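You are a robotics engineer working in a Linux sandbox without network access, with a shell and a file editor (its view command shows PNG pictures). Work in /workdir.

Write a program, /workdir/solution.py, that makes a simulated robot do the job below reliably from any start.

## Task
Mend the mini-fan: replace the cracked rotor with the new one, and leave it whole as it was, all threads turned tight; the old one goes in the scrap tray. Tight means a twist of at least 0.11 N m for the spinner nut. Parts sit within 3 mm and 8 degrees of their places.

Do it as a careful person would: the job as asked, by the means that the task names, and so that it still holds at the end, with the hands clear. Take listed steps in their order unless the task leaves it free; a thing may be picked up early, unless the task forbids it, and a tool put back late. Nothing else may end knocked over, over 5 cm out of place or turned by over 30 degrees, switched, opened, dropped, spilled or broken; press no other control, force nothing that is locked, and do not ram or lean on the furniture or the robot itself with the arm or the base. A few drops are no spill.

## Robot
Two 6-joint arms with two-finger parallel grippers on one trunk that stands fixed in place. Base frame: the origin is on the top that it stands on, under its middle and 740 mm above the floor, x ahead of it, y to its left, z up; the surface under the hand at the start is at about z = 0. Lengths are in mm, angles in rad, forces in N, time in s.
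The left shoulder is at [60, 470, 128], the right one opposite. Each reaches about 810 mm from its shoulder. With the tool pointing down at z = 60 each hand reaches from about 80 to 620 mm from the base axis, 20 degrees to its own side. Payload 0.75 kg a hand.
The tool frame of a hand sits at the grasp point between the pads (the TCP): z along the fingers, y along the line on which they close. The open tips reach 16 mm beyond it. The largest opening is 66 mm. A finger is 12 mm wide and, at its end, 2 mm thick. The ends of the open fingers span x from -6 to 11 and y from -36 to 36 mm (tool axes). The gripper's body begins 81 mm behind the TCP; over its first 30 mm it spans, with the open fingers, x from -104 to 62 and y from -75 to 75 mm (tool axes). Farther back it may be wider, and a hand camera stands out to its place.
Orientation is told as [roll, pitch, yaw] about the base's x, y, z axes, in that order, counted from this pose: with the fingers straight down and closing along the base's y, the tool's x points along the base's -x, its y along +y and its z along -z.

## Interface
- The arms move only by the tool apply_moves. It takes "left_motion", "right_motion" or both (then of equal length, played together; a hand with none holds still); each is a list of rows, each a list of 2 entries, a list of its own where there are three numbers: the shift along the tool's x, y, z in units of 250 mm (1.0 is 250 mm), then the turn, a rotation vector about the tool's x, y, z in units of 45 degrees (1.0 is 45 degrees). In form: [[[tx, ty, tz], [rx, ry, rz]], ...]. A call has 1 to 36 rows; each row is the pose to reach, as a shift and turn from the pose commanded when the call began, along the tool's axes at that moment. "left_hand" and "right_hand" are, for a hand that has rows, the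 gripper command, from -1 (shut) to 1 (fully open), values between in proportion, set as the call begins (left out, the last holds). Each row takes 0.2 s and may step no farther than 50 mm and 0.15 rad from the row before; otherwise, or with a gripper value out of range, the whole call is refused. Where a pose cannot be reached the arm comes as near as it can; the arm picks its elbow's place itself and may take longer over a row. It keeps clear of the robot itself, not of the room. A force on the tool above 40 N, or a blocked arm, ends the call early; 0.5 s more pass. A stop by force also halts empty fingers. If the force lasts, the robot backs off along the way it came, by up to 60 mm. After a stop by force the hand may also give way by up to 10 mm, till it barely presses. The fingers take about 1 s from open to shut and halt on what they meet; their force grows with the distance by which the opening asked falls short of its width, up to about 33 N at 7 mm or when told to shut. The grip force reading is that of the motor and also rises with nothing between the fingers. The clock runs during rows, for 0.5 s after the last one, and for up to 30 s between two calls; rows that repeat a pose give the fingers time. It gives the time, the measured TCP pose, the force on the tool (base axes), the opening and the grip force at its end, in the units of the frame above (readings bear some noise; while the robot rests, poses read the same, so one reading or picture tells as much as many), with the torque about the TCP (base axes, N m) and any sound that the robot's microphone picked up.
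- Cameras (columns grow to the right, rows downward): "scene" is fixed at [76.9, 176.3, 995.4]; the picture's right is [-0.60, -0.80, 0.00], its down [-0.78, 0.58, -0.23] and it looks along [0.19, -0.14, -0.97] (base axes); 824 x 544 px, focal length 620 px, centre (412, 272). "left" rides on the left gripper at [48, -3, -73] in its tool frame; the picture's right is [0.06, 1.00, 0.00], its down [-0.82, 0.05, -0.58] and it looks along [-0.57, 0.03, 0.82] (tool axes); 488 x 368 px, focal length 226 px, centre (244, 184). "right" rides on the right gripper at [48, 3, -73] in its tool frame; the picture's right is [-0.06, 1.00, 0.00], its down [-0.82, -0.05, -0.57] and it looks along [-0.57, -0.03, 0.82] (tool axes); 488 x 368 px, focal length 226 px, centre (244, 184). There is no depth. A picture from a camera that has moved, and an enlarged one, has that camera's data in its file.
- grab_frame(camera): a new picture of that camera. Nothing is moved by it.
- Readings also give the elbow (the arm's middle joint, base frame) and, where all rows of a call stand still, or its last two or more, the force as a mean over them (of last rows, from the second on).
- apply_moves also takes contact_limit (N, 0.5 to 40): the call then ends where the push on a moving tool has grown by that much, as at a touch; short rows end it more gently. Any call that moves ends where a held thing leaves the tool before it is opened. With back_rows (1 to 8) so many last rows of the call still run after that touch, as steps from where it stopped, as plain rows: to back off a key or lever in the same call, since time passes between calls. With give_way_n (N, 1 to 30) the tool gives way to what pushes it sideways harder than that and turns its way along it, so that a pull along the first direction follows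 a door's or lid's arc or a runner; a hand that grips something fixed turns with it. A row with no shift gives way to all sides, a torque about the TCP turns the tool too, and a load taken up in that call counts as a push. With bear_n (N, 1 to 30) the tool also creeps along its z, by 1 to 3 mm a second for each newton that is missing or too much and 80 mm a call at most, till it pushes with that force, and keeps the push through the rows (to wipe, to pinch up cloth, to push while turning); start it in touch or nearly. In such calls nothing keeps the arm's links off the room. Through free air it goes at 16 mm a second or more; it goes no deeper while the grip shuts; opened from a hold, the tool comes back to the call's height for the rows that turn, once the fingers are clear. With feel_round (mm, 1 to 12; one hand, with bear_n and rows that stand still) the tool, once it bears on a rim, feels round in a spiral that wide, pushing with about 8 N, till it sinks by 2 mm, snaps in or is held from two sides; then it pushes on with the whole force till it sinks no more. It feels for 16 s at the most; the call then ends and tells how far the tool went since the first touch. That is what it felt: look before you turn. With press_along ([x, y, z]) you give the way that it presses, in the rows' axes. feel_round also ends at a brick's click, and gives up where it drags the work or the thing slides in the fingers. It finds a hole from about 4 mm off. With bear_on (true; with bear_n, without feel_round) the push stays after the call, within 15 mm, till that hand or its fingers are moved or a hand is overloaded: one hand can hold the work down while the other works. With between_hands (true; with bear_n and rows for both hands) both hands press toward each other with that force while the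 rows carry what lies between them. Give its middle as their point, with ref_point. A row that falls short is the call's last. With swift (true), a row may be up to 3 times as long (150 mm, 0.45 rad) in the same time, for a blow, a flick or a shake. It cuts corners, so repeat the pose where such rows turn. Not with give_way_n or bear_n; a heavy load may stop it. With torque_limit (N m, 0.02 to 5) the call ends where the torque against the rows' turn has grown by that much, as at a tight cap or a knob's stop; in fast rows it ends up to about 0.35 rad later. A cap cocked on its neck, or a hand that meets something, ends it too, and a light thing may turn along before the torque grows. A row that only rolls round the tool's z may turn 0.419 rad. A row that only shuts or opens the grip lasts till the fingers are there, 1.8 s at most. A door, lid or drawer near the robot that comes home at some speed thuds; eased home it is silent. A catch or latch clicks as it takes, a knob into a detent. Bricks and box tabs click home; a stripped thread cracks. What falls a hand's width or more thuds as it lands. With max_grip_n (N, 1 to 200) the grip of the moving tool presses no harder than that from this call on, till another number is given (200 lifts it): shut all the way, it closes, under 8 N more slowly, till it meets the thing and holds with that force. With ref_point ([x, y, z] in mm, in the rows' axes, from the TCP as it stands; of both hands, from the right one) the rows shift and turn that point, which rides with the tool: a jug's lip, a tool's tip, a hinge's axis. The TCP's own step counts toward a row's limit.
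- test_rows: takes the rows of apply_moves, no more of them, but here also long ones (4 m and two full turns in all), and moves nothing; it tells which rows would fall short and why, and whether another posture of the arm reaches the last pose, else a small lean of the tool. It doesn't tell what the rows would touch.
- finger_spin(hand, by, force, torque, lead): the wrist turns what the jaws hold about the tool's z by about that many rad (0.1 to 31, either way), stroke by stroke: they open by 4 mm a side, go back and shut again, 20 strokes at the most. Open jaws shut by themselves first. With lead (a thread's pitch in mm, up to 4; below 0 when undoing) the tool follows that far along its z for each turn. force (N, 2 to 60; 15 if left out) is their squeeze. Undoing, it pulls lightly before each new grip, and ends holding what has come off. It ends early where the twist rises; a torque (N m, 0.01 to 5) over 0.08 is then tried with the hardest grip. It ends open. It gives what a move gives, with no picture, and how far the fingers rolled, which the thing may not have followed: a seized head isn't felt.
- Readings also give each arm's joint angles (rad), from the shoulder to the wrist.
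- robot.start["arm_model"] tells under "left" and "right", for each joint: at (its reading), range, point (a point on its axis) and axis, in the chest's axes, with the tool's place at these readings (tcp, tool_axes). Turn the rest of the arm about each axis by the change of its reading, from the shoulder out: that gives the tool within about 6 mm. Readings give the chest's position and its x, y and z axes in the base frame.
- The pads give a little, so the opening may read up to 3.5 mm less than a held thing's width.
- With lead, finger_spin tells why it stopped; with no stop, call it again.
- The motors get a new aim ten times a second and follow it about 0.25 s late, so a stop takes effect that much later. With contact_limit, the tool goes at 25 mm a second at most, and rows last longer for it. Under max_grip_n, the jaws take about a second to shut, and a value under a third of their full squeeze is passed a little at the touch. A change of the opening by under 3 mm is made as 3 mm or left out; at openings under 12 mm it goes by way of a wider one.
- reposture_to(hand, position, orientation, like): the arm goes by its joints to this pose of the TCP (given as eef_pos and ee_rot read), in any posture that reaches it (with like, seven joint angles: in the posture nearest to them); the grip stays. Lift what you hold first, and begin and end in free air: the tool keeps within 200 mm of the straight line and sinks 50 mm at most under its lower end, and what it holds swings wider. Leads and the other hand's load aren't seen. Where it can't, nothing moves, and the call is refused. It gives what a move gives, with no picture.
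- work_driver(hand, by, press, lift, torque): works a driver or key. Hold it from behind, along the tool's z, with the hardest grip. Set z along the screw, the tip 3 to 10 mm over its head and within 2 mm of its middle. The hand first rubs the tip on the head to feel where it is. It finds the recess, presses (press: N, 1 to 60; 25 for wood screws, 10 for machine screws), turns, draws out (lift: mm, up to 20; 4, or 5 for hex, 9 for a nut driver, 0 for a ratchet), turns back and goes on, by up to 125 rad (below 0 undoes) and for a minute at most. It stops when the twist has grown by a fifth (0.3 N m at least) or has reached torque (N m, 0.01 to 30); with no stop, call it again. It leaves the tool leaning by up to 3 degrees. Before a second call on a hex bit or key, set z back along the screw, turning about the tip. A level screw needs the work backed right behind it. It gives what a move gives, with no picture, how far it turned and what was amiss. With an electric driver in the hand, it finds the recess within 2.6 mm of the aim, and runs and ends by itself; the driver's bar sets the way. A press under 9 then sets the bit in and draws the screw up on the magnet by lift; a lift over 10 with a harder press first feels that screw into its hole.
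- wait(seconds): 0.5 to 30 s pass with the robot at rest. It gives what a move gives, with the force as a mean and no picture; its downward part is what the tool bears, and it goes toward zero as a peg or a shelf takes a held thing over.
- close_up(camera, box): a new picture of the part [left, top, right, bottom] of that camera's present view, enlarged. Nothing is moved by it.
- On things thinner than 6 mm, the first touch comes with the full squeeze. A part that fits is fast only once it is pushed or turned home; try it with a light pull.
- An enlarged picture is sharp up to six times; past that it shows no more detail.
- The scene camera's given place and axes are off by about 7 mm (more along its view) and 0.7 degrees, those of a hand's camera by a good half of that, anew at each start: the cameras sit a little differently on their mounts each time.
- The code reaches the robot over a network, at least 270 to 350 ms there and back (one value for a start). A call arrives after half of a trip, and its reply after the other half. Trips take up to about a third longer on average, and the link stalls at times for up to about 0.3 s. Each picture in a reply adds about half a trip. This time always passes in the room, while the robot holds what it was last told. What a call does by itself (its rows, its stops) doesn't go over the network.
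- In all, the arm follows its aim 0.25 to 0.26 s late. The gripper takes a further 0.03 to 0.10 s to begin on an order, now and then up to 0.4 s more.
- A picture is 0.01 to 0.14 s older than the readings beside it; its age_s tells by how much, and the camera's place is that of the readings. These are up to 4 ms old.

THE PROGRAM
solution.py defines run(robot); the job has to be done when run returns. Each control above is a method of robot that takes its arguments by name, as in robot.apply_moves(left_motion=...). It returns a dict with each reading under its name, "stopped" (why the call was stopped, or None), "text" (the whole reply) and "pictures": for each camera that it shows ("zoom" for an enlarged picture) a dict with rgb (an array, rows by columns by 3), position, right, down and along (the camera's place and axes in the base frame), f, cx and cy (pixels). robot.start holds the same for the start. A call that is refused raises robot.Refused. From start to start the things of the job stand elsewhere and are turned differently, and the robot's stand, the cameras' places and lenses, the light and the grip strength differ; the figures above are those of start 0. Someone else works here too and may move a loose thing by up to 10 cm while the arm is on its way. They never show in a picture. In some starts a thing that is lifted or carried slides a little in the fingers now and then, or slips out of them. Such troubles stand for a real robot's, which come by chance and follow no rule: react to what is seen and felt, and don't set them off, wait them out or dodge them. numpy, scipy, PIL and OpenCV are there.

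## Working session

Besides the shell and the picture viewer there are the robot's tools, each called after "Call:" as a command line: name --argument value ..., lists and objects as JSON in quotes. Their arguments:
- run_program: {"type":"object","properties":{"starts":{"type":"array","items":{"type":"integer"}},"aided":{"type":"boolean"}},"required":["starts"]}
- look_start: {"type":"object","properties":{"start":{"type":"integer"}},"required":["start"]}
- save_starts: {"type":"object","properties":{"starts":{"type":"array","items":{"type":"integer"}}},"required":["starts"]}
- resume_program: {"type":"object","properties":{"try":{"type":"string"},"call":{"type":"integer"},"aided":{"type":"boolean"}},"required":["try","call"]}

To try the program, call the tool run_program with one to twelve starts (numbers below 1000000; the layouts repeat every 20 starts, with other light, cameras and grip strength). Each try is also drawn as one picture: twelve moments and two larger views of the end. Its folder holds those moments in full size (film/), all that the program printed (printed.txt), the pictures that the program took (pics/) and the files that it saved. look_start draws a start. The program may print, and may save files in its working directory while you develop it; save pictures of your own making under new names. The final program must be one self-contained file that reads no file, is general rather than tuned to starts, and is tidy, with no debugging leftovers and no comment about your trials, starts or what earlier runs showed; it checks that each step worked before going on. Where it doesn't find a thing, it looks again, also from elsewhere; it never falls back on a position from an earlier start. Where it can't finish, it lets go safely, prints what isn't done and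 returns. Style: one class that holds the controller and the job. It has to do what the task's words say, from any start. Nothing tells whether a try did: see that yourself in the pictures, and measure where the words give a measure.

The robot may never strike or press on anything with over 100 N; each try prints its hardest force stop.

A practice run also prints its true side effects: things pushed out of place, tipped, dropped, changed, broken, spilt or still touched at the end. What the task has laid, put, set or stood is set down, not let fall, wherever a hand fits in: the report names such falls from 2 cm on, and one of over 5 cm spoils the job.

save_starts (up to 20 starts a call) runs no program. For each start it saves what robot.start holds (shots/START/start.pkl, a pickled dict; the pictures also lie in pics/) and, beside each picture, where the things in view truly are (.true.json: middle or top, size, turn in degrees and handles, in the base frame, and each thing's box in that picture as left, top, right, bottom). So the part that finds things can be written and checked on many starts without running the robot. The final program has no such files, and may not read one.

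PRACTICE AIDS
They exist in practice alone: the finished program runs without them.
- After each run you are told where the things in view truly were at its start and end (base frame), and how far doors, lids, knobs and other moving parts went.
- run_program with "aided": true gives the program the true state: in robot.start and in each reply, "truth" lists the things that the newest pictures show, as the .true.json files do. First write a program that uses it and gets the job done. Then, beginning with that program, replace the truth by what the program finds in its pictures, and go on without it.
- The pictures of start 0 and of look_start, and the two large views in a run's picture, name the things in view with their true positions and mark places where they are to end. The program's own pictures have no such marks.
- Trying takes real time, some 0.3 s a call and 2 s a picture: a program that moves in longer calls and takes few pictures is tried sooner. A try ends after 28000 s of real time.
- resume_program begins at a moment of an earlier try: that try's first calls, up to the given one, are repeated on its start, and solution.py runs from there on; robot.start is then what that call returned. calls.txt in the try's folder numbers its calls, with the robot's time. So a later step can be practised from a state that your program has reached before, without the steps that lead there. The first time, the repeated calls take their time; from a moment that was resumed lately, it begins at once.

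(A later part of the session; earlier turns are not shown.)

```bash
cd /workdir && wc -l src/* && cat src/a_head.py src/b_models.py src/c_vision.py
```

```text
   44 src/a_head.py
   84 src/b_models.py
  205 src/c_vision.py
   54 src/d_arm.py
  857 src/e_job.py
 1244 total
"""Mends the mini-fan: guard, nut, collar and cracked rotor off; new rotor, collar, nut and guard on.

One hand steadies the fan by a pivot knob while the other works on the shaft. Every part is found
with the hand's own camera by fitting its circular edges, so the tool is aimed by what is seen and
not by the motors' readings alone. Lengths are in mm, angles in rad, forces in N.
"""
from types import SimpleNamespace as Bag

import cv2
import numpy as np
from scipy.spatial.transform import Rotation

UP = np.array([0.0, 0.0, 1.0])
DOWN = np.diag([-1.0, 1.0, -1.0])  # tool axes with the fingers straight down
SIDE = {"left": 1, "right": -1}


# ---------------------------------------------------------------- geometry

def unit(v):
    return v / np.maximum(np.linalg.norm(v, axis=-1, keepdims=True), 1e-12)


def length(v):
    return float(np.linalg.norm(v))


def turn(vector):
    return Rotation.from_rotvec(vector).as_matrix()


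def turn_vector(matrix):
    return Rotation.from_matrix(matrix).as_rotvec()


def swing(a, b):
    """The shortest rotation that takes direction a to direction b."""
    axis = np.cross(a, b)
    return turn(unit(axis) * np.arctan2(length(axis), a @ b))


def at_height(point, z):
    return np.array([point[0], point[1], z], float)


# ---------------------------------------------------------------- the parts' outlines

TINTED, ANY, WIRE = range(3)  # an edge with a known change of colour, any edge, a thin bright line
NEAR, FAR = 1, -1  # a ring may show only on the side that faces the camera, or only on the other
LIGHTER, DARKER = (0.33, 0.33, 0.33), (-0.33, -0.33, -0.33)
ORANGE, GOLD, BLUE = (0.7, -0.35, -0.35), (0.25, 0.45, -0.7), (-0.6, 0.0, 0.6)


def curve(points, normals, tangents, edge, side=0):
    """`edge` is ANY, WIRE, or the colour that the inside has more of than the outside."""
    n, tinted = len(points), isinstance(edge, tuple)
    return {"point": points, "normal": normals, "tangent": tangents, "side": np.full(n, side),
            "kind": np.full(n, TINTED if tinted else edge), "tint": np.tile(edge if tinted else LIGHTER, (n, 1))}


def ring(radius, z, edge, side=0):
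    angles = np.linspace(0, 2 * np.pi, int(np.clip(5 * radius, 30, 150)), endpoint=False)
    normals = np.c_[np.cos(angles), np.sin(angles), 0 * angles]
    return curve(radius * normals + z * UP, normals, np.cross(UP, normals), edge, side)


def line(a, b, outward, edge):
    points = np.linspace(a, b, 20)
    return curve(points, np.tile(outward, (20, 1)), np.tile(unit(points[1] - points[0]), (20, 1)), edge)


def outline(*curves):
    return {key: np.concatenate([c[key] for c in curves]) for key in curves[0]}


def finger_outline(gap):
    """The end, upper and lower edge of each finger as the hand's camera sees them, in tool axes."""
    edges = [((5.5, -0.1, 16), (-1, -0.1, 16), (0, -1, 0)),
             ((8.84, 3.36, 12.9), (12.47, 11.1, -5.1), (1, 0, 0)),
             ((-3.36, 0.37, 10.9), (-12.97, 3.07, -15.1), (0, -1, 0))]
    out = np.array([0, gap / 2, 0])
    return outline(*[line((a + out) * m, (b + out) * m, np.multiply(n, m), DARKER)
                     for m in ((1, 1, 1), (1, -1, 1)) for a, b, n in edges])


def finger_blocks(gap):
    """Convex blocks that cover the fingers and their carriers, in tool axes."""
    finger = [(8.5, -0.2, 16), (8.5, 2.2, 16), (-1.8, -0.2, 16), (19.5, 25, -37), (-29.5, 7.5, -60), (-10, 40, -60)]
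    carrier = [(20, 22, -36), (20, 70, -36), (-25, 10, -55), (-25, 70, -55), (20, 70, -55)]
    return [(np.array(block) + [0, gap / 2, 0]) * (1, side, 1) for block in (finger, carrier) for side in (1, -1)]


def spokes(radius, z):
    """Radial wires, as seen by a coarse search."""
    wires = ring(radius, z, WIRE)
    return dict(wires, normal=wires["tangent"], tangent=wires["normal"])


# Each outline has its origin in the middle of the thing's top and its z axis upward (the pivot's, outward).
RIM = outline(ring(77, 0, LIGHTER), ring(72.1, 0, DARKER))
PIVOT = outline(ring(9.1, 0, ANY), ring(11, -1.9, ANY))
GUARD = outline(ring(18, 0, ANY), ring(20, -2, ANY, FAR), ring(40.1, -14.5, WIRE), ring(58.2, -21.6, WIRE),
                ring(77, -32.7, BLUE))
GUARD_COARSE = outline(ring(20, -2, ANY), spokes(27, -12), spokes(33, -13), ring(40.1, -14.5, WIRE), spokes(49, -18),
                       ring(58.2, -21.6, WIRE), ring(67, -30, ANY), ring(77, -32.7, ANY))
NUT = outline(ring(14.5, 0, ORANGE, FAR), ring(14.5, 0, ANY, NEAR), ring(15, -13.5, ORANGE, NEAR))
COLLAR = outline(ring(13, 0, GOLD), ring(13, -8, GOLD, NEAR), ring(3.33, 0, ANY))
HUB = outline(ring(17.5, 0, ANY), ring(19, -1.55, ANY), ring(3.3, 0, ANY))

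# Colours as (hue in degrees, its tolerance, least saturation, most saturation).
COLOURS = {"orange": (22, 10, 0.72, 1), "gold": (46, 10, 0.6, 1), "tan": (46, 11, 0.22, 0.52),
           "blue": (217, 20, 0.38, 1), "red": (1, 9, 0.42, 1)}

RIM_RADIUS, RIM_HEIGHT = 77.0, 93.4  # the rim's outer edge, and its top over the table
SHAFT_TIP = 12.6  # over the rim
THREAD, PITCH = 5.8, 1.0  # how far over its seat the nut comes free, and its travel in a turn
TIGHT = 0.27  # N m at the wrist: the 0.11 that is asked for, the wrist's own friction and a margin
PIVOT_OUT, PIVOT_DROP = 91.5, 24.4  # the pivot knob's face from the fan's axis, and under the rim
BOARD_TOP, BOARD_HALF = 8.0, np.array([145.0, 360.0])
TRAY_FLOOR, TRAY_RIM, TRAY_HALF = 12.0, 36.0, 90.0
TRIES = 4


def make_part(name, model, colour, radius, height, width, bite, seat):
    """`width` is gripped, `bite` deep from the top; `seat` is the top's height over the rim when fitted."""
    return Bag(name=name, model=model, colour=colour, radius=radius, height=height, width=width, bite=bite, seat=seat,
               coarse=GUARD_COARSE if model is GUARD else model, pos=None, axis=UP, over=0.0, place="loose")


# ---------------------------------------------------------------- vision

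def make_view(picture, position=None, axes=None):
    """A picture with its camera; `free` marks the pixels that the fingers don't hide."""
    if axes is None:
        position = np.array(picture["position"], float)
        axes = camera_axes(picture)
    rgb = cv2.GaussianBlur(np.asarray(picture["rgb"], np.float32), (0, 0), 0.9)
    return Bag(rgb=rgb, position=position, axes=axes, f=picture["f"], free=np.ones(rgb.shape[:2], np.uint8),
               centre=np.array([picture["cx"], picture["cy"]]) - 0.5)


def camera_axes(picture):
    return Rotation.from_matrix([picture["right"], picture["down"], picture["along"]]).as_matrix()


def project(view, points):
    q = (points - view.position) @ view.axes.T
    return view.centre + view.f * q[..., :2] / np.maximum(q[..., 2:], 1.0)


def sample(image, pixels):
    pixels = pixels.astype(np.float32)
    return cv2.remap(image, pixels[..., 0], pixels[..., 1], cv2.INTER_LINEAR, borderValue=0)


def hide(view, points):
    hull = cv2.convexHull(np.round(project(view, points)).astype(np.int32))
    cv2.fillConvexPoly(view.free, hull, 0)
    cv2.polylines(view.free, [hull], True, 0, 3)


def find_edges(view, model, pos, axes, reach):
    """Looks across each visible point of the model for the edges nearby.

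    Gives their offsets in pixels, their weights, and how the offset changes with the pose.
    """
    points = pos + model["point"] @ axes.T
    normals = model["normal"] @ axes.T
    facing = np.sum(normals * unit(view.position - points), 1) * model["side"]
    pixels = project(view, points)
    keep = ((model["side"] == 0) | (facing > 0.05)) & (sample(view.free, pixels[None])[0] > 0)
    if keep.sum() < 6:
        return None
    points, normals, pixels = points[keep], normals[keep], pixels[keep]
    along = unit(project(view, points + 0.1 * model["tangent"][keep] @ axes.T) - pixels)
    across = np.c_[along[:, 1], -along[:, 0]]
    across *= np.sign(np.sum(across * (project(view, points + 0.1 * normals) - pixels), 1))[:, None]
    scale = np.median(view.f / np.maximum((points - view.position) @ view.axes[2], 1.0))
    wire = max(1, round(0.9 * scale + 0.5))
    half = int(np.clip(reach * scale, 3, 80)) + 2
    grid = pixels[:, None] + np.arange(-half, half + 1.0)[:, None] * across[:, None]
    profile = sum(sample(view.rgb, grid + k * along[:, None]) for k in (-1.5, 0, 1.5)) / 3
    profile /= profile.mean((1, 2), keepdims=True) + 15
    step = (np.roll(profile, 1, 1) - np.roll(profile, -1, 1)) / 2
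    grey = profile.mean(2)
    ridge = 0.2 * (2 * grey - np.roll(grey, wire, 1) - np.roll(grey, -wire, 1))
    ridge[:, :wire] = ridge[:, -wire:] = 0
    kind = model["kind"][keep, None]
    response = np.where(kind == TINTED, np.einsum("nmc,nc->nm", step, model["tint"][keep]),
                        np.where(kind == WIRE, ridge, np.sqrt((step ** 2).mean(2))))
    free = sample(view.free, grid) > 0
    free &= np.roll(free, 2, 1) & np.roll(free, -2, 1)
    free[:, 0] = free[:, -1] = False
    response = np.where(free, np.maximum(response, 0), 0)

    a, b, c = response[:, :-2], response[:, 1:-1], response[:, 2:]
    strength = np.where((b > a) & (b >= c) & (b > 0.012) & (a > 0) & (c > 0), b, 0)
    offset = np.arange(1 - half, half) + 0.5 * (a - c) / np.minimum(a - 2 * b + c, -1e-9)
    best = np.argsort(-strength, 1)[:, :4]
    strength, offset = np.take_along_axis(strength, best, 1), np.take_along_axis(offset, best, 1)
    weight = strength / (strength + 0.03) * np.sqrt(strength / (strength[:, :1] + 1e-9))
    moves = [np.broadcast_to(e, points.shape) for e in np.eye(3)] + [np.cross(e, points - pos) for e in np.eye(3)]
    slope = np.stack([np.sum(across * (project(view, points + 1e-3 * m) - pixels), 1) for m in moves], 1) / 1e-3
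    return Bag(offset=np.where(strength > 0, offset, 1e3), weight=weight, slope=slope,
               pixels=pixels, across=across, index=np.flatnonzero(keep))


def fit(views, model, pos, axes, spread, lean):
    """Fits the model's place and the lean of its z axis to the edges in the views.

    `spread` and `lean` say how far off the given pose may be. The score is the share of the
    visible outline that lies on an edge.
    """
    rng = np.random.default_rng(0)
    first_pos, first_axis = np.array(pos, float), axes[:, 2]
    pos = first_pos.copy()
    reach = 2 * spread + lean * np.abs(model["point"]).max()
    for round_ in range(7):
        edges = [e for e in (find_edges(v, model, pos, axes, reach) for v in views) if e]
        if sum((e.weight[:, 0] > 0).sum() for e in edges) < 12:
            return Bag(pos=first_pos, axis=first_axis, score=0.0, count=0)
        basis = np.zeros((6, 5))
        basis[:3, :3], basis[3:, 3:] = np.eye(3) * spread, axes[:, :2] * lean
        offset, weight = np.vstack([e.offset for e in edges]), np.vstack([e.weight for e in edges])
        slope = np.vstack([e.slope for e in edges]) @ basis
        gone = np.r_[(pos - first_pos) / spread, np.cross(first_axis, axes[:, 2]) @ axes[:, :2] / lean]
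        x, tolerance = np.zeros(5), 3.0 if round_ < 2 else 1.8
        if round_ < 2:
            picks = rng.choice(weight.size, (1200, 5), p=weight.ravel() / weight.sum(dtype=float))
            rows = slope[picks // 4].transpose(0, 2, 1)
            trials = np.linalg.solve(rows @ rows.transpose(0, 2, 1) + np.eye(5),
                                     rows @ offset.ravel()[picks][..., None] - gone[:, None])[..., 0]
            trials[0] = 0
            some = slice(None, None, 1 + len(slope) // 300)
            miss = ((trials @ slope[some].T)[..., None] - offset[some]).astype(np.float32)
            votes = (weight[some] * np.maximum(0, 1 - (miss / tolerance) ** 2)).max(2).sum(1)
            x = trials[np.argmax(votes * (1 - 0.01 * ((trials + gone) ** 2).sum(1)))]
        for _ in range(6):
            miss = offset - (slope @ x)[:, None]
            trust = weight * np.maximum(0, 1 - (miss / tolerance) ** 2) ** 2
            chosen = np.arange(len(trust)), np.argmax(trust, 1)
            trust, miss = trust[chosen], miss[chosen]
            x = np.linalg.solve(slope.T @ (slope * trust[:, None]) + 2 * np.eye(5),
                                slope.T @ (trust * offset[chosen]) - 2 * gone)
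        pos, axes = pos + (basis @ x)[:3], turn((basis @ x)[3:]) @ axes
        reach = max(0.35 * reach, 0.8)
    good = (trust > 0) & (np.abs(miss) < 1.1)
    return Bag(pos=pos, axis=axes[:, 2], score=good.mean(), count=good.sum())


def flatten(view, centre, axes, radius, grain):
    """The view redrawn on the plane through `centre`, at `grain` mm a pixel, and where it is valid."""
    n = int(np.ceil(radius / grain))
    steps = np.arange(-n, n + 1) * grain
    points = centre + steps[None, :, None] * axes[:, 0] + steps[:, None, None] * axes[:, 1]
    pixels = project(view, points)
    coarse = grain * view.f / length(centre - view.position)
    rgb = cv2.GaussianBlur(view.rgb, (0, 0), 0.4 * coarse) if coarse > 1.5 else view.rgb
    valid = (sample(view.free, pixels) > 0) & ((points - view.position) @ view.axes[2] > 10)
    return sample(rgb, pixels), cv2.erode(valid.astype(np.uint8), np.ones((3, 3), np.uint8)).astype(np.float32)


def best_places(score, centre, axes, grain, radius, apart):
    """The highest separate peaks of a map made by flatten, as (score, place)."""
    n = len(score) // 2
    rows, columns = np.mgrid[-n:n + 1, -n:n + 1] * grain
    score = np.where(np.hypot(rows, columns) <= radius, score, -1.0)
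    places = []
    for _ in range(4):
        k = np.unravel_index(np.argmax(score), score.shape)
        if score[k] <= 0:
            break
        places.append((float(score[k]), centre + columns[k] * axes[:, 0] + rows[k] * axes[:, 1]))
        score[np.hypot(rows - rows[k], columns - columns[k]) < apart] = -1.0
    return places


def search_outline(view, model, centre, axes, radius):
    """Places near `centre` where the picture's edges run as the model's do."""
    size = np.abs(model["point"][:, :2]).max()
    grain = 0.35 + size / 90
    n = int(np.ceil(size / grain)) + 1
    shown = (model["side"] * (model["normal"] @ axes.T @ (view.position - centre)) >= 0)
    heights = np.round(model["point"][:, 2] / (3 * grain)).astype(int)
    total = 0
    for height in np.unique(heights[shown]):
        chosen = shown & (heights == height)
        points, normals = model["point"][chosen], model["normal"][chosen]
        rgb, valid = flatten(view, centre + points[:, 2].mean() * axes[:, 2], axes, radius + size, grain)
        rgb = np.log(rgb + 20)
        doubled = (cv2.Sobel(rgb, -1, 1, 0) + 1j * cv2.Sobel(rgb, -1, 0, 1)) ** 2
        parts = [cv2.GaussianBlur(p.sum(2) * valid, (0, 0), 1.2) for p in (doubled.real, doubled.imag, abs(doubled))]
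        kernel = np.zeros((2 * n + 1, 2 * n + 1), np.complex64)
        cells = np.round(points[:, :2] / grain).astype(int) + n
        np.add.at(kernel, (cells[:, 1], cells[:, 0]), (normals[:, 0] + 1j * normals[:, 1]) ** 2)
        for field, weights in ((parts[0], kernel.real), (parts[1], kernel.imag)):
            total = total + cv2.filter2D(field / (parts[2] + 0.1), -1, weights.copy(), borderType=cv2.BORDER_CONSTANT)
    return best_places(total / shown.sum(), centre, axes, grain, radius, 0.3 * size)


def has_colour(rgb, colour, slack=1.0):
    hue, tolerance, least, most = COLOURS[colour] * np.array([1, slack, 1 / slack, slack])
    hsv = cv2.cvtColor(rgb / 255, cv2.COLOR_RGB2HSV)
    return ((np.abs((hsv[..., 0] - hue + 180) % 360 - 180) < tolerance) & (hsv[..., 1] > least)
            & (hsv[..., 1] <= most) & (hsv[..., 2] > 0.15))


def search_colour(view, colour, size, centre, radius):
    """Places near `centre` with a level patch of that colour and radius, and none of it around."""
    grain = 1 + size / 40
    rgb, valid = flatten(view, centre, np.eye(3), radius + 1.4 * size, grain)
    patch = has_colour(rgb, colour)
    field = np.where((valid == 0) | ((rgb.max(2) < 50) & ~patch), 0.25, patch).astype(np.float32)
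    n = int(1.4 * size / grain)
    distance = np.hypot(*np.mgrid[-n:n + 1, -n:n + 1]) * grain / size
    inside, around = distance <= 1, (distance > 1.05) & (distance < 1.4)
    score = cv2.filter2D(field, -1, inside / inside.sum() - around / around.sum())
    return best_places(score, centre, np.eye(3), grain, radius, size)


def search_tray(view, centre, radius):
    """Places for a square that takes in most of the red and least of the table; the nearer wins a tie.

    The grey arms and the cracked rotor hide the tray, so they count neither for a place nor against it.
    """
    grain = 2.0
    rgb, valid = flatten(view, centre, np.eye(3), radius + TRAY_HALF, grain)
    shown = (valid > 0) & (np.ptp(rgb, axis=2) > 0.17 * rgb.max(2) + 5) & ~has_colour(rgb, "tan")
    field = np.where(has_colour(rgb, "red") & (valid > 0), 1.0, -1.0 * shown)
    score = cv2.blur(field, (int(2 * TRAY_HALF / grain) + 1,) * 2)
    n = len(score) // 2
    score -= 2e-5 * grain * np.hypot(*np.mgrid[-n:n + 1, -n:n + 1])
    return best_places(score, centre, np.eye(3), grain, radius, 2 * TRAY_HALF)
```

```bash
cd /workdir && cat src/d_arm.py
```

```text
# ---------------------------------------------------------------- the arms

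# Friction keeps a joint short of its command by about this much when it turns up or down.
LAG_UP = np.array([0.003, 0.011, 0.003, 0.005, 0.006, 0.006])
LAG_DOWN = np.array([-0.002, -0.025, -0.007, -0.003, -0.004, -0.004])
TIPS = 16.0  # the fingertips beyond the TCP
FULL_GAP = 66.0


def arm_chain(model, chest):
    moving = np.ptp(model["range"], axis=1) > 0
    return Bag(moving=moving, at=np.array(model["at"])[moving], points=np.array(model["point"])[moving] + chest,
               axes=unit(np.array(model["axis"]))[moving], limits=np.array(model["range"])[moving],
               tcp=np.array(model["tcp"]) + chest, tool=turn(turn_vector(np.transpose(model["tool_axes"]))))


def forward(chain, joints):
    """The tool's place and axes, and their Jacobian."""
    rotation, shift, lines = np.eye(3), np.zeros(3), []
    for point, axis, step in zip(chain.points, chain.axes, turn(chain.axes * (joints - chain.at)[:, None])):
        lines.append((rotation @ point + shift, rotation @ axis))
        shift, rotation = shift + rotation @ (point - step @ point), rotation @ step
    pos = rotation @ chain.tcp + shift
    points, axes = np.transpose(lines, (1, 0, 2))
    return pos, rotation @ chain.tool, np.c_[np.cross(axes, pos - points), axes].T


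def inverse(chain, pos, axes, joints):
    weights = np.repeat([1.0, 200.0], 3)
    for _ in range(40):
        now, now_axes, jacobian = forward(chain, joints)
        error = weights * np.r_[pos - now, turn_vector(axes @ now_axes.T)]
        if np.abs(error).max() < 1e-3:
            break
        jacobian = weights[:, None] * jacobian
        step = np.linalg.solve(jacobian.T @ jacobian + 4 * np.eye(6), jacobian.T @ error)
        joints = np.clip(joints + step * min(1, 0.3 / np.abs(step).max()), *chain.limits.T)
    return joints


def row(shift=(0, 0, 0), rotation=(0, 0, 0)):
    return [[float(v) / 250 for v in shift], [float(v) / (np.pi / 4) for v in rotation]]


def upright(yaw=0.0):
    return turn(yaw * UP) @ DOWN


def distance_to_path(point, a, b):
    point, a, b = point[:2], a[:2], b[:2]
    share = np.clip((point - a) @ (b - a) / max((b - a) @ (b - a), 1e-9), 0, 1)
    return length(a + share * (b - a) - point)
```

```bash
cd /workdir && sed -n 1,430p src/e_job.py
```

```text
# ---------------------------------------------------------------- the controller and the job

class FanRepair:
    """A step that doesn't work raises RuntimeError and is tried again from a fresh look."""

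    def __init__(self, robot):
        self.robot = robot
        self.readings = robot.start
        self.left, self.right = self.make_hand("left"), self.make_hand("right")
        self.worker = self.helper = None
        self.guard = make_part("guard", GUARD, None, 77, 42, 40, 9.5, 37.6)
        self.nut = make_part("nut", NUT, "orange", 15, 14, 30, 9.5, 16.6)
        self.collar = make_part("collar", COLLAR, "gold", 13, 8, 26, 6, 2.6)
        self.old = make_part("cracked rotor", HUB, "tan", 67, 24, 38, 7.5, -5.4)
        self.new = make_part("new rotor", HUB, "blue", 67, 24, 38, 7.5, -5.4)
        self.parts = [self.guard, self.nut, self.collar, self.old, self.new]
        for part in self.parts[:4]:
            part.place = "fan"
        self.fan = Bag(pos=None, axis=UP, steadied=False)  # pos is the middle of the rim
        self.board = self.tray = None
        self.scene_error = np.zeros(3)
        self.sounds = ""

    def make_hand(self, name):
        """`lean` turns the tool's axes as read into those that its camera finds; `aim` is the joints' command."""
        start = self.robot.start
        hand = Bag(name=name, side=SIDE[name], lean=np.eye(3), held=None, grasp=None, camera_error=np.zeros(3),
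                   chain=arm_chain(start["arm_model"][name], np.array(start["chest position"])))
        pos, axes = self.pose(hand)
        picture = start["pictures"][name]
        hand.camera_pos, hand.camera_axes = axes.T @ (picture["position"] - pos), camera_axes(picture) @ axes
        hand.aim = self.joints(hand)
        return hand

    # ------------------------------------------------------------ moving

    def call(self, control, **arguments):
        try:
            reply = getattr(self.robot, control)(**arguments)
        except self.robot.Refused as refusal:
            raise RuntimeError(f"{control} was refused: {refusal}") from refusal
        if "left_eef_pos" in reply:
            self.readings = reply
        self.sounds += str(reply.get("heard", ""))
        return reply

    def read(self, hand, key):
        return np.array(self.readings[f"{hand.name}_{key}"], float)

    def pose(self, hand):
        axes = Rotation.from_euler("xyz", self.read(hand, "ee_rot")).as_matrix() @ DOWN
        return self.read(hand, "eef_pos"), hand.lean @ axes

    def joints(self, hand):
        pos, axes = self.pose(hand)
        return inverse(hand.chain, pos, hand.lean.T @ axes, self.read(hand, "joint angles")[hand.chain.moving])

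    def wrist(self, hand):
        """The last joint's angle, counted anticlockwise from above on both arms."""
        return hand.side * self.joints(hand)[5]

    def send(self, hand, rows, gap=None, **options):
        options[f"{hand.name}_motion"] = rows
        if gap is not None:
            options[f"{hand.name}_hand"] = float(np.clip(2 * gap / FULL_GAP - 1, -1, 1))
        reply = self.call("apply_moves", **options)
        if "measured one" in (reply["stopped"] or ""):
            self.left.aim, self.right.aim = self.joints(self.left), self.joints(self.right)
        if hand.held and self.read(hand, "finger_gap") < hand.held.width - 9:
            part, hand.held = hand.held, None
            if part.place == "hand":
                part.pos, part.axis, part.place = self.pose(hand)[0] - 10 * UP, UP, "loose"
            raise RuntimeError(f"the {part.name} left the fingers")
        if self.fan.steadied and self.read(self.helper, "finger_gap") < 12:
            self.fan.steadied = False
            raise RuntimeError("the pivot knob left the fingers")
        return reply

    def move(self, hand, pos, axes=None, pace=36.0, pressing=False, **options):
        """Goes straight to a pose, with each joint's command ahead of it by its lag. True if nothing stopped it.

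        When `pressing`, the pose lies beyond what the tool will touch, and the soft arm bears on that.
        """
        first, first_axes = self.pose(hand)
        rotation = np.zeros(3) if axes is None else turn_vector(axes @ first_axes.T)
        count = int(min(33, 1 + np.ceil(1.57 * max(length(pos - first) / pace, length(rotation) / 0.11))))
        start = joints = moved = self.joints(hand)
        lag, way, aims = np.clip(hand.aim - start, LAG_DOWN - 0.003, LAG_UP + 0.003), np.zeros(6), []
        for share in (1 - np.cos(np.pi * np.arange(1, count + 1) / count)) / 2:
            between = hand.lean.T @ turn(share * rotation) @ first_axes
            joints = inverse(hand.chain, first + share * (pos - first), between, joints)
            turning = (np.abs(joints - moved) > 0.0015) | (np.sign(joints - moved) == way)
            way = np.where(turning, np.sign(joints - moved), way)
            moved = np.where(turning, joints, moved)
            lag = np.where(way > 0, np.maximum(lag, LAG_UP), np.where(way < 0, np.minimum(lag, LAG_DOWN), lag))
            aims.append(moved + lag)
        aims[:1] = np.linspace(hand.aim, aims[0], 2 + min(2, int(np.abs(aims[0] - hand.aim).max() / 0.06)))
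        poses = [forward(hand.chain, aim)[:2] for aim in aims]
        origin, frame = poses[0]
        rows = [row(frame.T @ (p - origin), turn_vector(frame.T @ a)) for p, a in poses[1:]]
        reply = self.send(hand, rows + rows[-1:], **options)
        now = self.joints(hand)
        if "row's line" in (reply["stopped"] or ""):
            (here, here_axes, _), end, along = forward(hand.chain, now), poses[-1][0], unit(pos - first)
            hand.aim = inverse(hand.chain, end + along * (along @ (here - end)), here_axes, now)
        elif reply["stopped"]:
            hand.aim = now
        elif pressing:
            hand.aim = aims[-1]
        else:
            lag = np.clip(aims[-1] - now, LAG_DOWN - 0.003, LAG_UP + 0.003)
            sliding = (np.sign(now - start) == way) & (np.abs(now - start) > 0.004)
            hand.aim = now + np.where(sliding, 0.7 * np.where(way > 0, LAG_UP, LAG_DOWN) + 0.3 * lag, lag)
        return not reply["stopped"]

    def reach(self, hand, pos, axes=None, within=2.0, **options):
        """Moves to a pose in free air and makes up for what it falls short."""
        for _ in range(4):
            if not self.move(hand, pos, axes, **options):
                raise RuntimeError(f"the {hand.name} hand was stopped on its way")
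            miss = length(self.pose(hand)[0] - pos)
            if miss < within:
                return
        if miss > within + 12:
            raise RuntimeError(f"the {hand.name} hand can't reach {np.round(pos)}")

    def settle(self, hand):
        """Puts the command where the joints have no wish to creep."""
        (origin, frame, _), hand.aim = forward(hand.chain, hand.aim), self.joints(hand) + (LAG_UP + LAG_DOWN) / 2
        pos, axes, _ = forward(hand.chain, hand.aim)
        self.send(hand, [row(frame.T @ (pos - origin), turn_vector(frame.T @ axes))])

    def near_fan(self, a, b, margin):
        return self.fan.pos is not None and distance_to_path(self.fan.pos, a, b) < RIM_RADIUS + margin

    def travel(self, hand, pos, axes, within=5.0, gap=None):
        """Goes up, across and down, as low as clears the things on the way."""
        here = self.pose(hand)[0]
        part = hand.held
        hang = TIPS + (part.height - part.bite if part else 0)
        height = max(70, 58 + hang)
        if self.near_fan(here, pos, 38 + (part.radius if part else 40)):
            tops = [self.fan.pos[2] + SHAFT_TIP]
            tops += [p.pos[2] + 3 for p in self.parts if p.place != "hand" and p.pos is not None]
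            height = max(tops) + hang + 12
        if length((pos - here)[:2]) > 12:
            if here[2] < height - 3:
                self.reach(hand, at_height(here, height), within=6)
            if pos[2] < height - 3:
                self.reach(hand, at_height(pos, height), axes, within=9, gap=gap)
        self.reach(hand, pos, axes, within, gap=gap)

    def rest(self, hand):
        self.travel(hand, np.array([130.0, 290.0 * hand.side, 200.0]), upright(), within=15)

    def set_gap(self, hand, gap):
        self.send(hand, [row()], gap)
        if abs(self.read(hand, "finger_gap") - gap) > 3 and self.read(hand, "grasp_force") < 20:
            self.send(hand, [row()] * 3)
        return float(self.read(hand, "finger_gap"))

    def roll(self, hand, angle, step=0.415, gap=None, **options):
        """Turns the wrist, clockwise from above if the angle is positive. Gives the angle that it made."""
        before = self.wrist(hand)
        count = int(np.clip(np.ceil(abs(angle) / step), 1, 35))
        rows = [row(rotation=(0, 0, angle * i / count)) for i in range(1 if gap is None else 0, count + 1)]
        self.send(hand, rows, gap, **options)
        hand.aim = np.r_[hand.aim[:5], self.joints(hand)[5]]
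        return before - self.wrist(hand)

    # ------------------------------------------------------------ looking

    def look(self, hand, target=None, size=None):
        """A view from the hand's camera, enlarged round `target` if one is given."""
        if target is None:
            picture = self.call("grab_frame", camera=hand.name)["pictures"][hand.name]
        else:
            pos, axes = self.pose(hand)
            whole = self.robot.start["pictures"][hand.name]
            q = hand.camera_axes @ (axes.T @ (target - pos) - hand.camera_pos - hand.camera_error)
            full = np.array(whole["rgb"].shape[1::-1], float)
            half = full / 2 * np.clip(2 * whole["f"] * size / max(q[2], 1) / full[1], 1 / 6, 1)
            middle = np.clip(whole["f"] * q[:2] / max(q[2], 1) + [whole["cx"], whole["cy"]], half, full - half)
            box = [int(v) for v in np.r_[middle - half, middle + half]]
            picture = self.call("close_up", camera=hand.name, box=box)["pictures"]["zoom"]
        axes = camera_axes(picture).T @ hand.camera_axes
        pos = picture["position"] - axes @ hand.camera_pos
        axes = hand.lean @ axes
        view = make_view(picture, pos + axes @ (hand.camera_pos + hand.camera_error), hand.camera_axes @ axes.T)
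        view.tool, view.tool_axes, view.whole = pos, axes, view.free.copy()
        for block in finger_blocks(self.read(hand, "finger_gap")):
            hide(view, pos + block @ axes.T)
        return view

    def look_at_scene(self):
        view = make_view(self.call("grab_frame", camera="scene")["pictures"]["scene"])
        view.position -= self.scene_error
        return view

    def calibrate(self, hand):
        """Finds where the hand's camera truly sits, from where it sees the fingers."""
        for yaw in (0.0, 0.5, -0.5, 1.0):
            self.reach(hand, np.array([130.0, 290.0 * hand.side, 200.0]), upright(yaw * hand.side), 15, gap=FULL_GAP)
            pos, axes = self.pose(hand)
            view = self.look(hand, pos + 8 * axes[:, 2], 42)
            view.free = view.whole
            found = fit([view], finger_outline(FULL_GAP), view.tool, view.tool_axes, 6.5, 0.003)
            if found.score > 0.75:
                hand.camera_error -= view.tool_axes.T @ (found.pos - view.tool)
                return
        raise RuntimeError(f"the {hand.name} camera doesn't show the fingers")

    def detect(self, view, model, coarse, guess, axis, radius, enough=0.55):
        """The best fit of an outline within `radius` of the guess, or None."""
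        axes = swing(UP, axis)
        best = None
        for _, place in search_outline(view, coarse, guess, axes, radius)[:2]:
            found = fit([view], model, place, axes, 5.0, 0.07)
            if found.score > enough and found.count > 25 and (best is None or found.count > best.count):
                best = found
                if found.score > 0.8:
                    break
        return best

    def level_on_fan(self, hand, found, over_rim):
        """Takes the fan's axis as the true vertical, and corrects the hand's lean and the fan's place by it."""
        tool, correction = self.pose(hand)[0], swing(found.axis, UP)
        hand.lean = correction @ hand.lean
        self.fan.pos = tool + correction @ (found.pos - tool) - over_rim * UP
        for part in self.parts:
            if part.place == "fan":
                part.pos, part.axis = self.fan.pos + part.seat * UP, UP

    def see_rim(self):
        view = self.look(self.worker)
        enough = 0.3 if self.worker.held in (self.old, self.new) else 0.5
        found = fit([view], RIM, self.fan.pos, np.eye(3), 2.5, 0.025)
        if found.score < enough:
            found = self.detect(view, RIM, RIM, self.fan.pos, UP, 40 if self.fan.steadied else 120, enough)
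        if found is None:
            raise RuntimeError("the fan's rim isn't in sight")
        self.level_on_fan(self.worker, found, 0)

    def see_close(self, hand, part, spread=2.5, lean=0.05):
        """Measures a part that is about where it is thought to be. False if it isn't there."""
        view = self.look(hand, part.pos - 4 * part.axis, min(part.width, 2 * part.radius) / 2 + 10) \
            if part is not self.guard else self.look(hand)
        found = fit([view], part.model, part.pos, swing(UP, part.axis), spread, lean)
        if found.score < 0.6:
            found = self.detect(view, part.model, part.coarse, part.pos, part.axis, 14)
        if found is None or (part.colour and self.colour_share(view, part, found) < 0.4):
            return False
        part.pos, part.axis = found.pos, found.axis
        return True

    @staticmethod
    def colour_share(view, part, found):
        points = found.pos + ring(0.33 * part.width, 0, ANY)["point"] @ swing(UP, found.axis).T
        return has_colour(sample(view.rgb, project(view, points)[None]), part.colour, 1.6).mean()

    def see_in_hand(self, hand):
        """Measures how the held part sits in the fingers."""
        part = hand.held
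        pos, axes = self.pose(hand)
        part.pos, part.axis = pos + axes @ hand.grasp.pos, axes @ hand.grasp.axis
        if not self.see_close(hand, part):
            raise RuntimeError(f"the {part.name} has shifted in the fingers")
        hand.grasp = Bag(pos=axes.T @ (part.pos - pos), axis=axes.T @ part.axis)

    def candidates(self, view, part, centre, radius):
        if part is self.guard:
            return [place for score, place in search_outline(view, part.coarse, centre, np.eye(3), radius) if score > 0.12]
        found = search_colour(view, part.colour, part.radius, centre - 0.4 * part.height * UP, radius)
        return [at_height(place, centre[2]) for score, place in found if score > 0.15]

    def resting_places(self, part, pos):
        """Where the top of a part may be that was last seen at or over `pos`."""
        if part.place == "fan":
            return [at_height(pos, self.fan.pos[2] + part.seat)]
        places = []
        if self.near_fan(pos, pos, part.radius) and pos[2] > 60:
            levels = (SHAFT_TIP + 4, 2, -12, -26)
            places = [at_height(pos, self.fan.pos[2] + level + part.height) for level in levels]
        if not self.near_fan(pos, pos, 38):
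            places.append(pos if abs(pos[2] - BOARD_TOP - part.height) < 20 else at_height(pos, BOARD_TOP + part.height))
        return places

    def guesses(self, hand, part):
        """Where a part may be: where it was, then wherever the cameras show something like it."""
        top = RIM_HEIGHT + part.seat if part.place == "fan" else BOARD_TOP + part.height
        if part.pos is not None:
            yield from self.resting_places(part, part.pos)
        middle = np.array([280.0, 0.0, top])
        self.rest(hand)
        for place in self.candidates(self.look_at_scene(), part, middle, 580)[:2]:
            yield from self.resting_places(part, place)
        for x, y in ((130, 290), (130, 90), (300, 290), (300, 90), (20, 200)):
            self.travel(hand, np.array([x, y * hand.side, 190.0]), upright(), within=15)
            for place in self.candidates(self.look(hand), part, np.array([x + 60, y * hand.side, top]), 280)[:1]:
                yield from self.resting_places(part, place)

    def grip_pose(self, hand, part, bite):
        """The tool pose along the part's axis with the fingertips `bite` below its top."""
        axes = swing(UP, part.axis) @ upright(self.free_yaw(hand, part.pos))
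        aside = 0 if part is self.nut else 1.5
        return part.pos + (TIPS - bite) * part.axis - aside * axes[:, 0], axes

    def free_yaw(self, hand, pos):
        """The hand's bracket juts out ahead; near the leaflet it is turned to the side."""
        return 1.1 * hand.side if self.board is not None and pos[0] > self.board[0] + 70 else 0.0

    def in_reach(self, hand, pos, height=70.0):
        shoulder = hand.chain.points[1]
        return 150 < length((pos - shoulder)[:2]) < np.sqrt(598 ** 2 - (height + 200 - shoulder[2]) ** 2)

    def find(self, hand, part):
        """Finds a loose part, or the guard on the fan, and leaves the hand close over it."""
        for guess in self.guesses(hand, part):
            for _ in range(3):
                if not self.in_reach(hand, guess, guess[2] + 25):
                    break
                part.pos, part.axis = guess, UP
                self.travel(hand, *self.grip_pose(hand, part, -18 if part.place == "fan" else -50), 9, FULL_GAP)
                view = self.look(hand)
                found = self.detect(view, part.model, part.coarse, guess, UP, 45)
                if found and (not part.colour or self.colour_share(view, part, found) > 0.4):
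                    part.pos, part.axis = found.pos, found.axis
                    if part.place == "fan" and not self.fan.steadied:
                        self.level_on_fan(hand, found, part.seat)
                    self.travel(hand, *self.grip_pose(hand, part, -8), 4, part.width + 16)
                    if self.see_close(hand, part, 4.0, 0.07):
                        if part.place == "fan" and not self.fan.steadied:
                            self.level_on_fan(hand, part, part.seat)
                        return
                    continue
                nearby = self.candidates(view, part, guess, 140)
                if not nearby or length(nearby[0] - guess) < 15 or (guess[2] < 60 and self.near_fan(*nearby[:1] * 2, 38)):
                    break
                guess = nearby[0]
        raise RuntimeError(f"the {part.name} wasn't found")

    def survey(self):
        """Finds the fan, the new rotor and the tray, and gives each hand its role."""
        for hand in (self.left, self.right):
            self.calibrate(hand)
        middle = np.array([330.0, 0.0, RIM_HEIGHT + self.guard.seat])
        views = [self.look_at_scene(), self.look(self.left), self.look(self.right)]
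        places = [p for view in views for p in search_outline(view, GUARD_COARSE, middle, np.eye(3), 330)]
        if not places:
            raise RuntimeError("the fan wasn't found")
        self.guard.pos = max(places, key=lambda p: p[0])[1]
        self.fan.pos = at_height(self.guard.pos, RIM_HEIGHT)
        self.worker, self.helper = (self.left, self.right) if self.fan.pos[1] > 15 else (self.right, self.left)
        rotors = [p for view in views for p in search_colour(view, "blue", self.new.radius, at_height(middle, 22), 580)]
        if rotors:
            self.new.pos = at_height(max(rotors, key=lambda p: p[0])[1], BOARD_TOP + self.new.height)
        self.find(self.worker, self.guard)
        self.board = self.fan.pos.copy()
        in_scene = search_outline(views[0], GUARD_COARSE, self.guard.pos, np.eye(3), 40)
        if in_scene and in_scene[0][0] > 0.22:
            self.scene_error = in_scene[0][1] - self.guard.pos
        self.spot_tray([self.look_at_scene(), views[2]])

    def spot_tray(self, views):
        trays = [p for view in views for p in search_tray(view, np.array([330.0, 0.0, TRAY_RIM]), 580)]
        if not trays or max(score for score, _ in trays) < 0.15:
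            raise RuntimeError("the scrap tray wasn't found")
        self.tray = max(trays, key=lambda p: p[0])[1]

    def find_tray(self):
        """Measures the tray from close over it with the empty right hand. Gives the view that shows it."""
        for _ in range(4):
            self.travel(self.right, at_height(self.tray - [40, 0, 0], 110), upright(), 9, FULL_GAP)
            view, before = self.look(self.right), self.tray
            found = search_tray(view, before, 150)
            if found and found[0][0] > 0.2:
                self.tray = found[0][1]
                if length(self.tray - before) < 25:
                    return view
            else:
                self.rest(self.right)
                self.spot_tray([self.look_at_scene(), self.look(self.right)])
        raise RuntimeError("the scrap tray wasn't found")

    # ------------------------------------------------------------ handling

    def straddle(self, hand, part, bite):
        """Puts the open fingers round a part that has just been measured under them."""
        pos, axes = self.grip_pose(hand, part, bite)
        for within in (1.6, 1.7, 1.9, 2.2, 2.6, 3.0):
            self.move(hand, pos, axes, pace=10)
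            miss = length(self.pose(hand)[0] - pos)
            if miss < within:
                break
        if miss > 5:
            raise RuntimeError(f"the fingers don't get round the {part.name}")

    def shut_on(self, hand, part):
        if not part.width - 5 < self.set_gap(hand, 0) < part.width + 2:
            raise RuntimeError(f"the fingers didn't close on the {part.name}")
        pos, axes = self.pose(hand)
        hand.held, hand.grasp = part, Bag(pos=axes.T @ (part.pos - pos) * (1, 0, 1), axis=axes.T @ part.axis)

    def grasp(self, hand, part):
        self.straddle(hand, part, part.bite)
        self.shut_on(hand, part)

    def take(self, hand, part):
        """Picks up a loose part, unless the hand has it already."""
        if hand.held is not part:
            self.find(hand, part)
            self.grasp(hand, part)
            part.place = "hand"

    def held_top(self, hand):
        pos, axes = self.pose(hand)
        return pos + axes @ hand.grasp.pos

    def release(self, hand, place):
        part, hand.held = hand.held, None
        part.pos, part.axis, part.place = self.held_top(hand), UP, place
        self.move(hand, self.pose(hand)[0], gap=part.width + 12)
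        pos, axes = self.pose(hand)
        self.reach(hand, pos - (part.bite + 20) * axes[:, 2], within=9)

    def tool_for(self, hand, top, yaw=None):
        """The tool pose that holds the part upright with the middle of its top at `top`."""
        axes = self.pose(hand)[1] if yaw is None else upright(yaw)
        axes = swing(axes @ hand.grasp.axis, UP) @ axes
```

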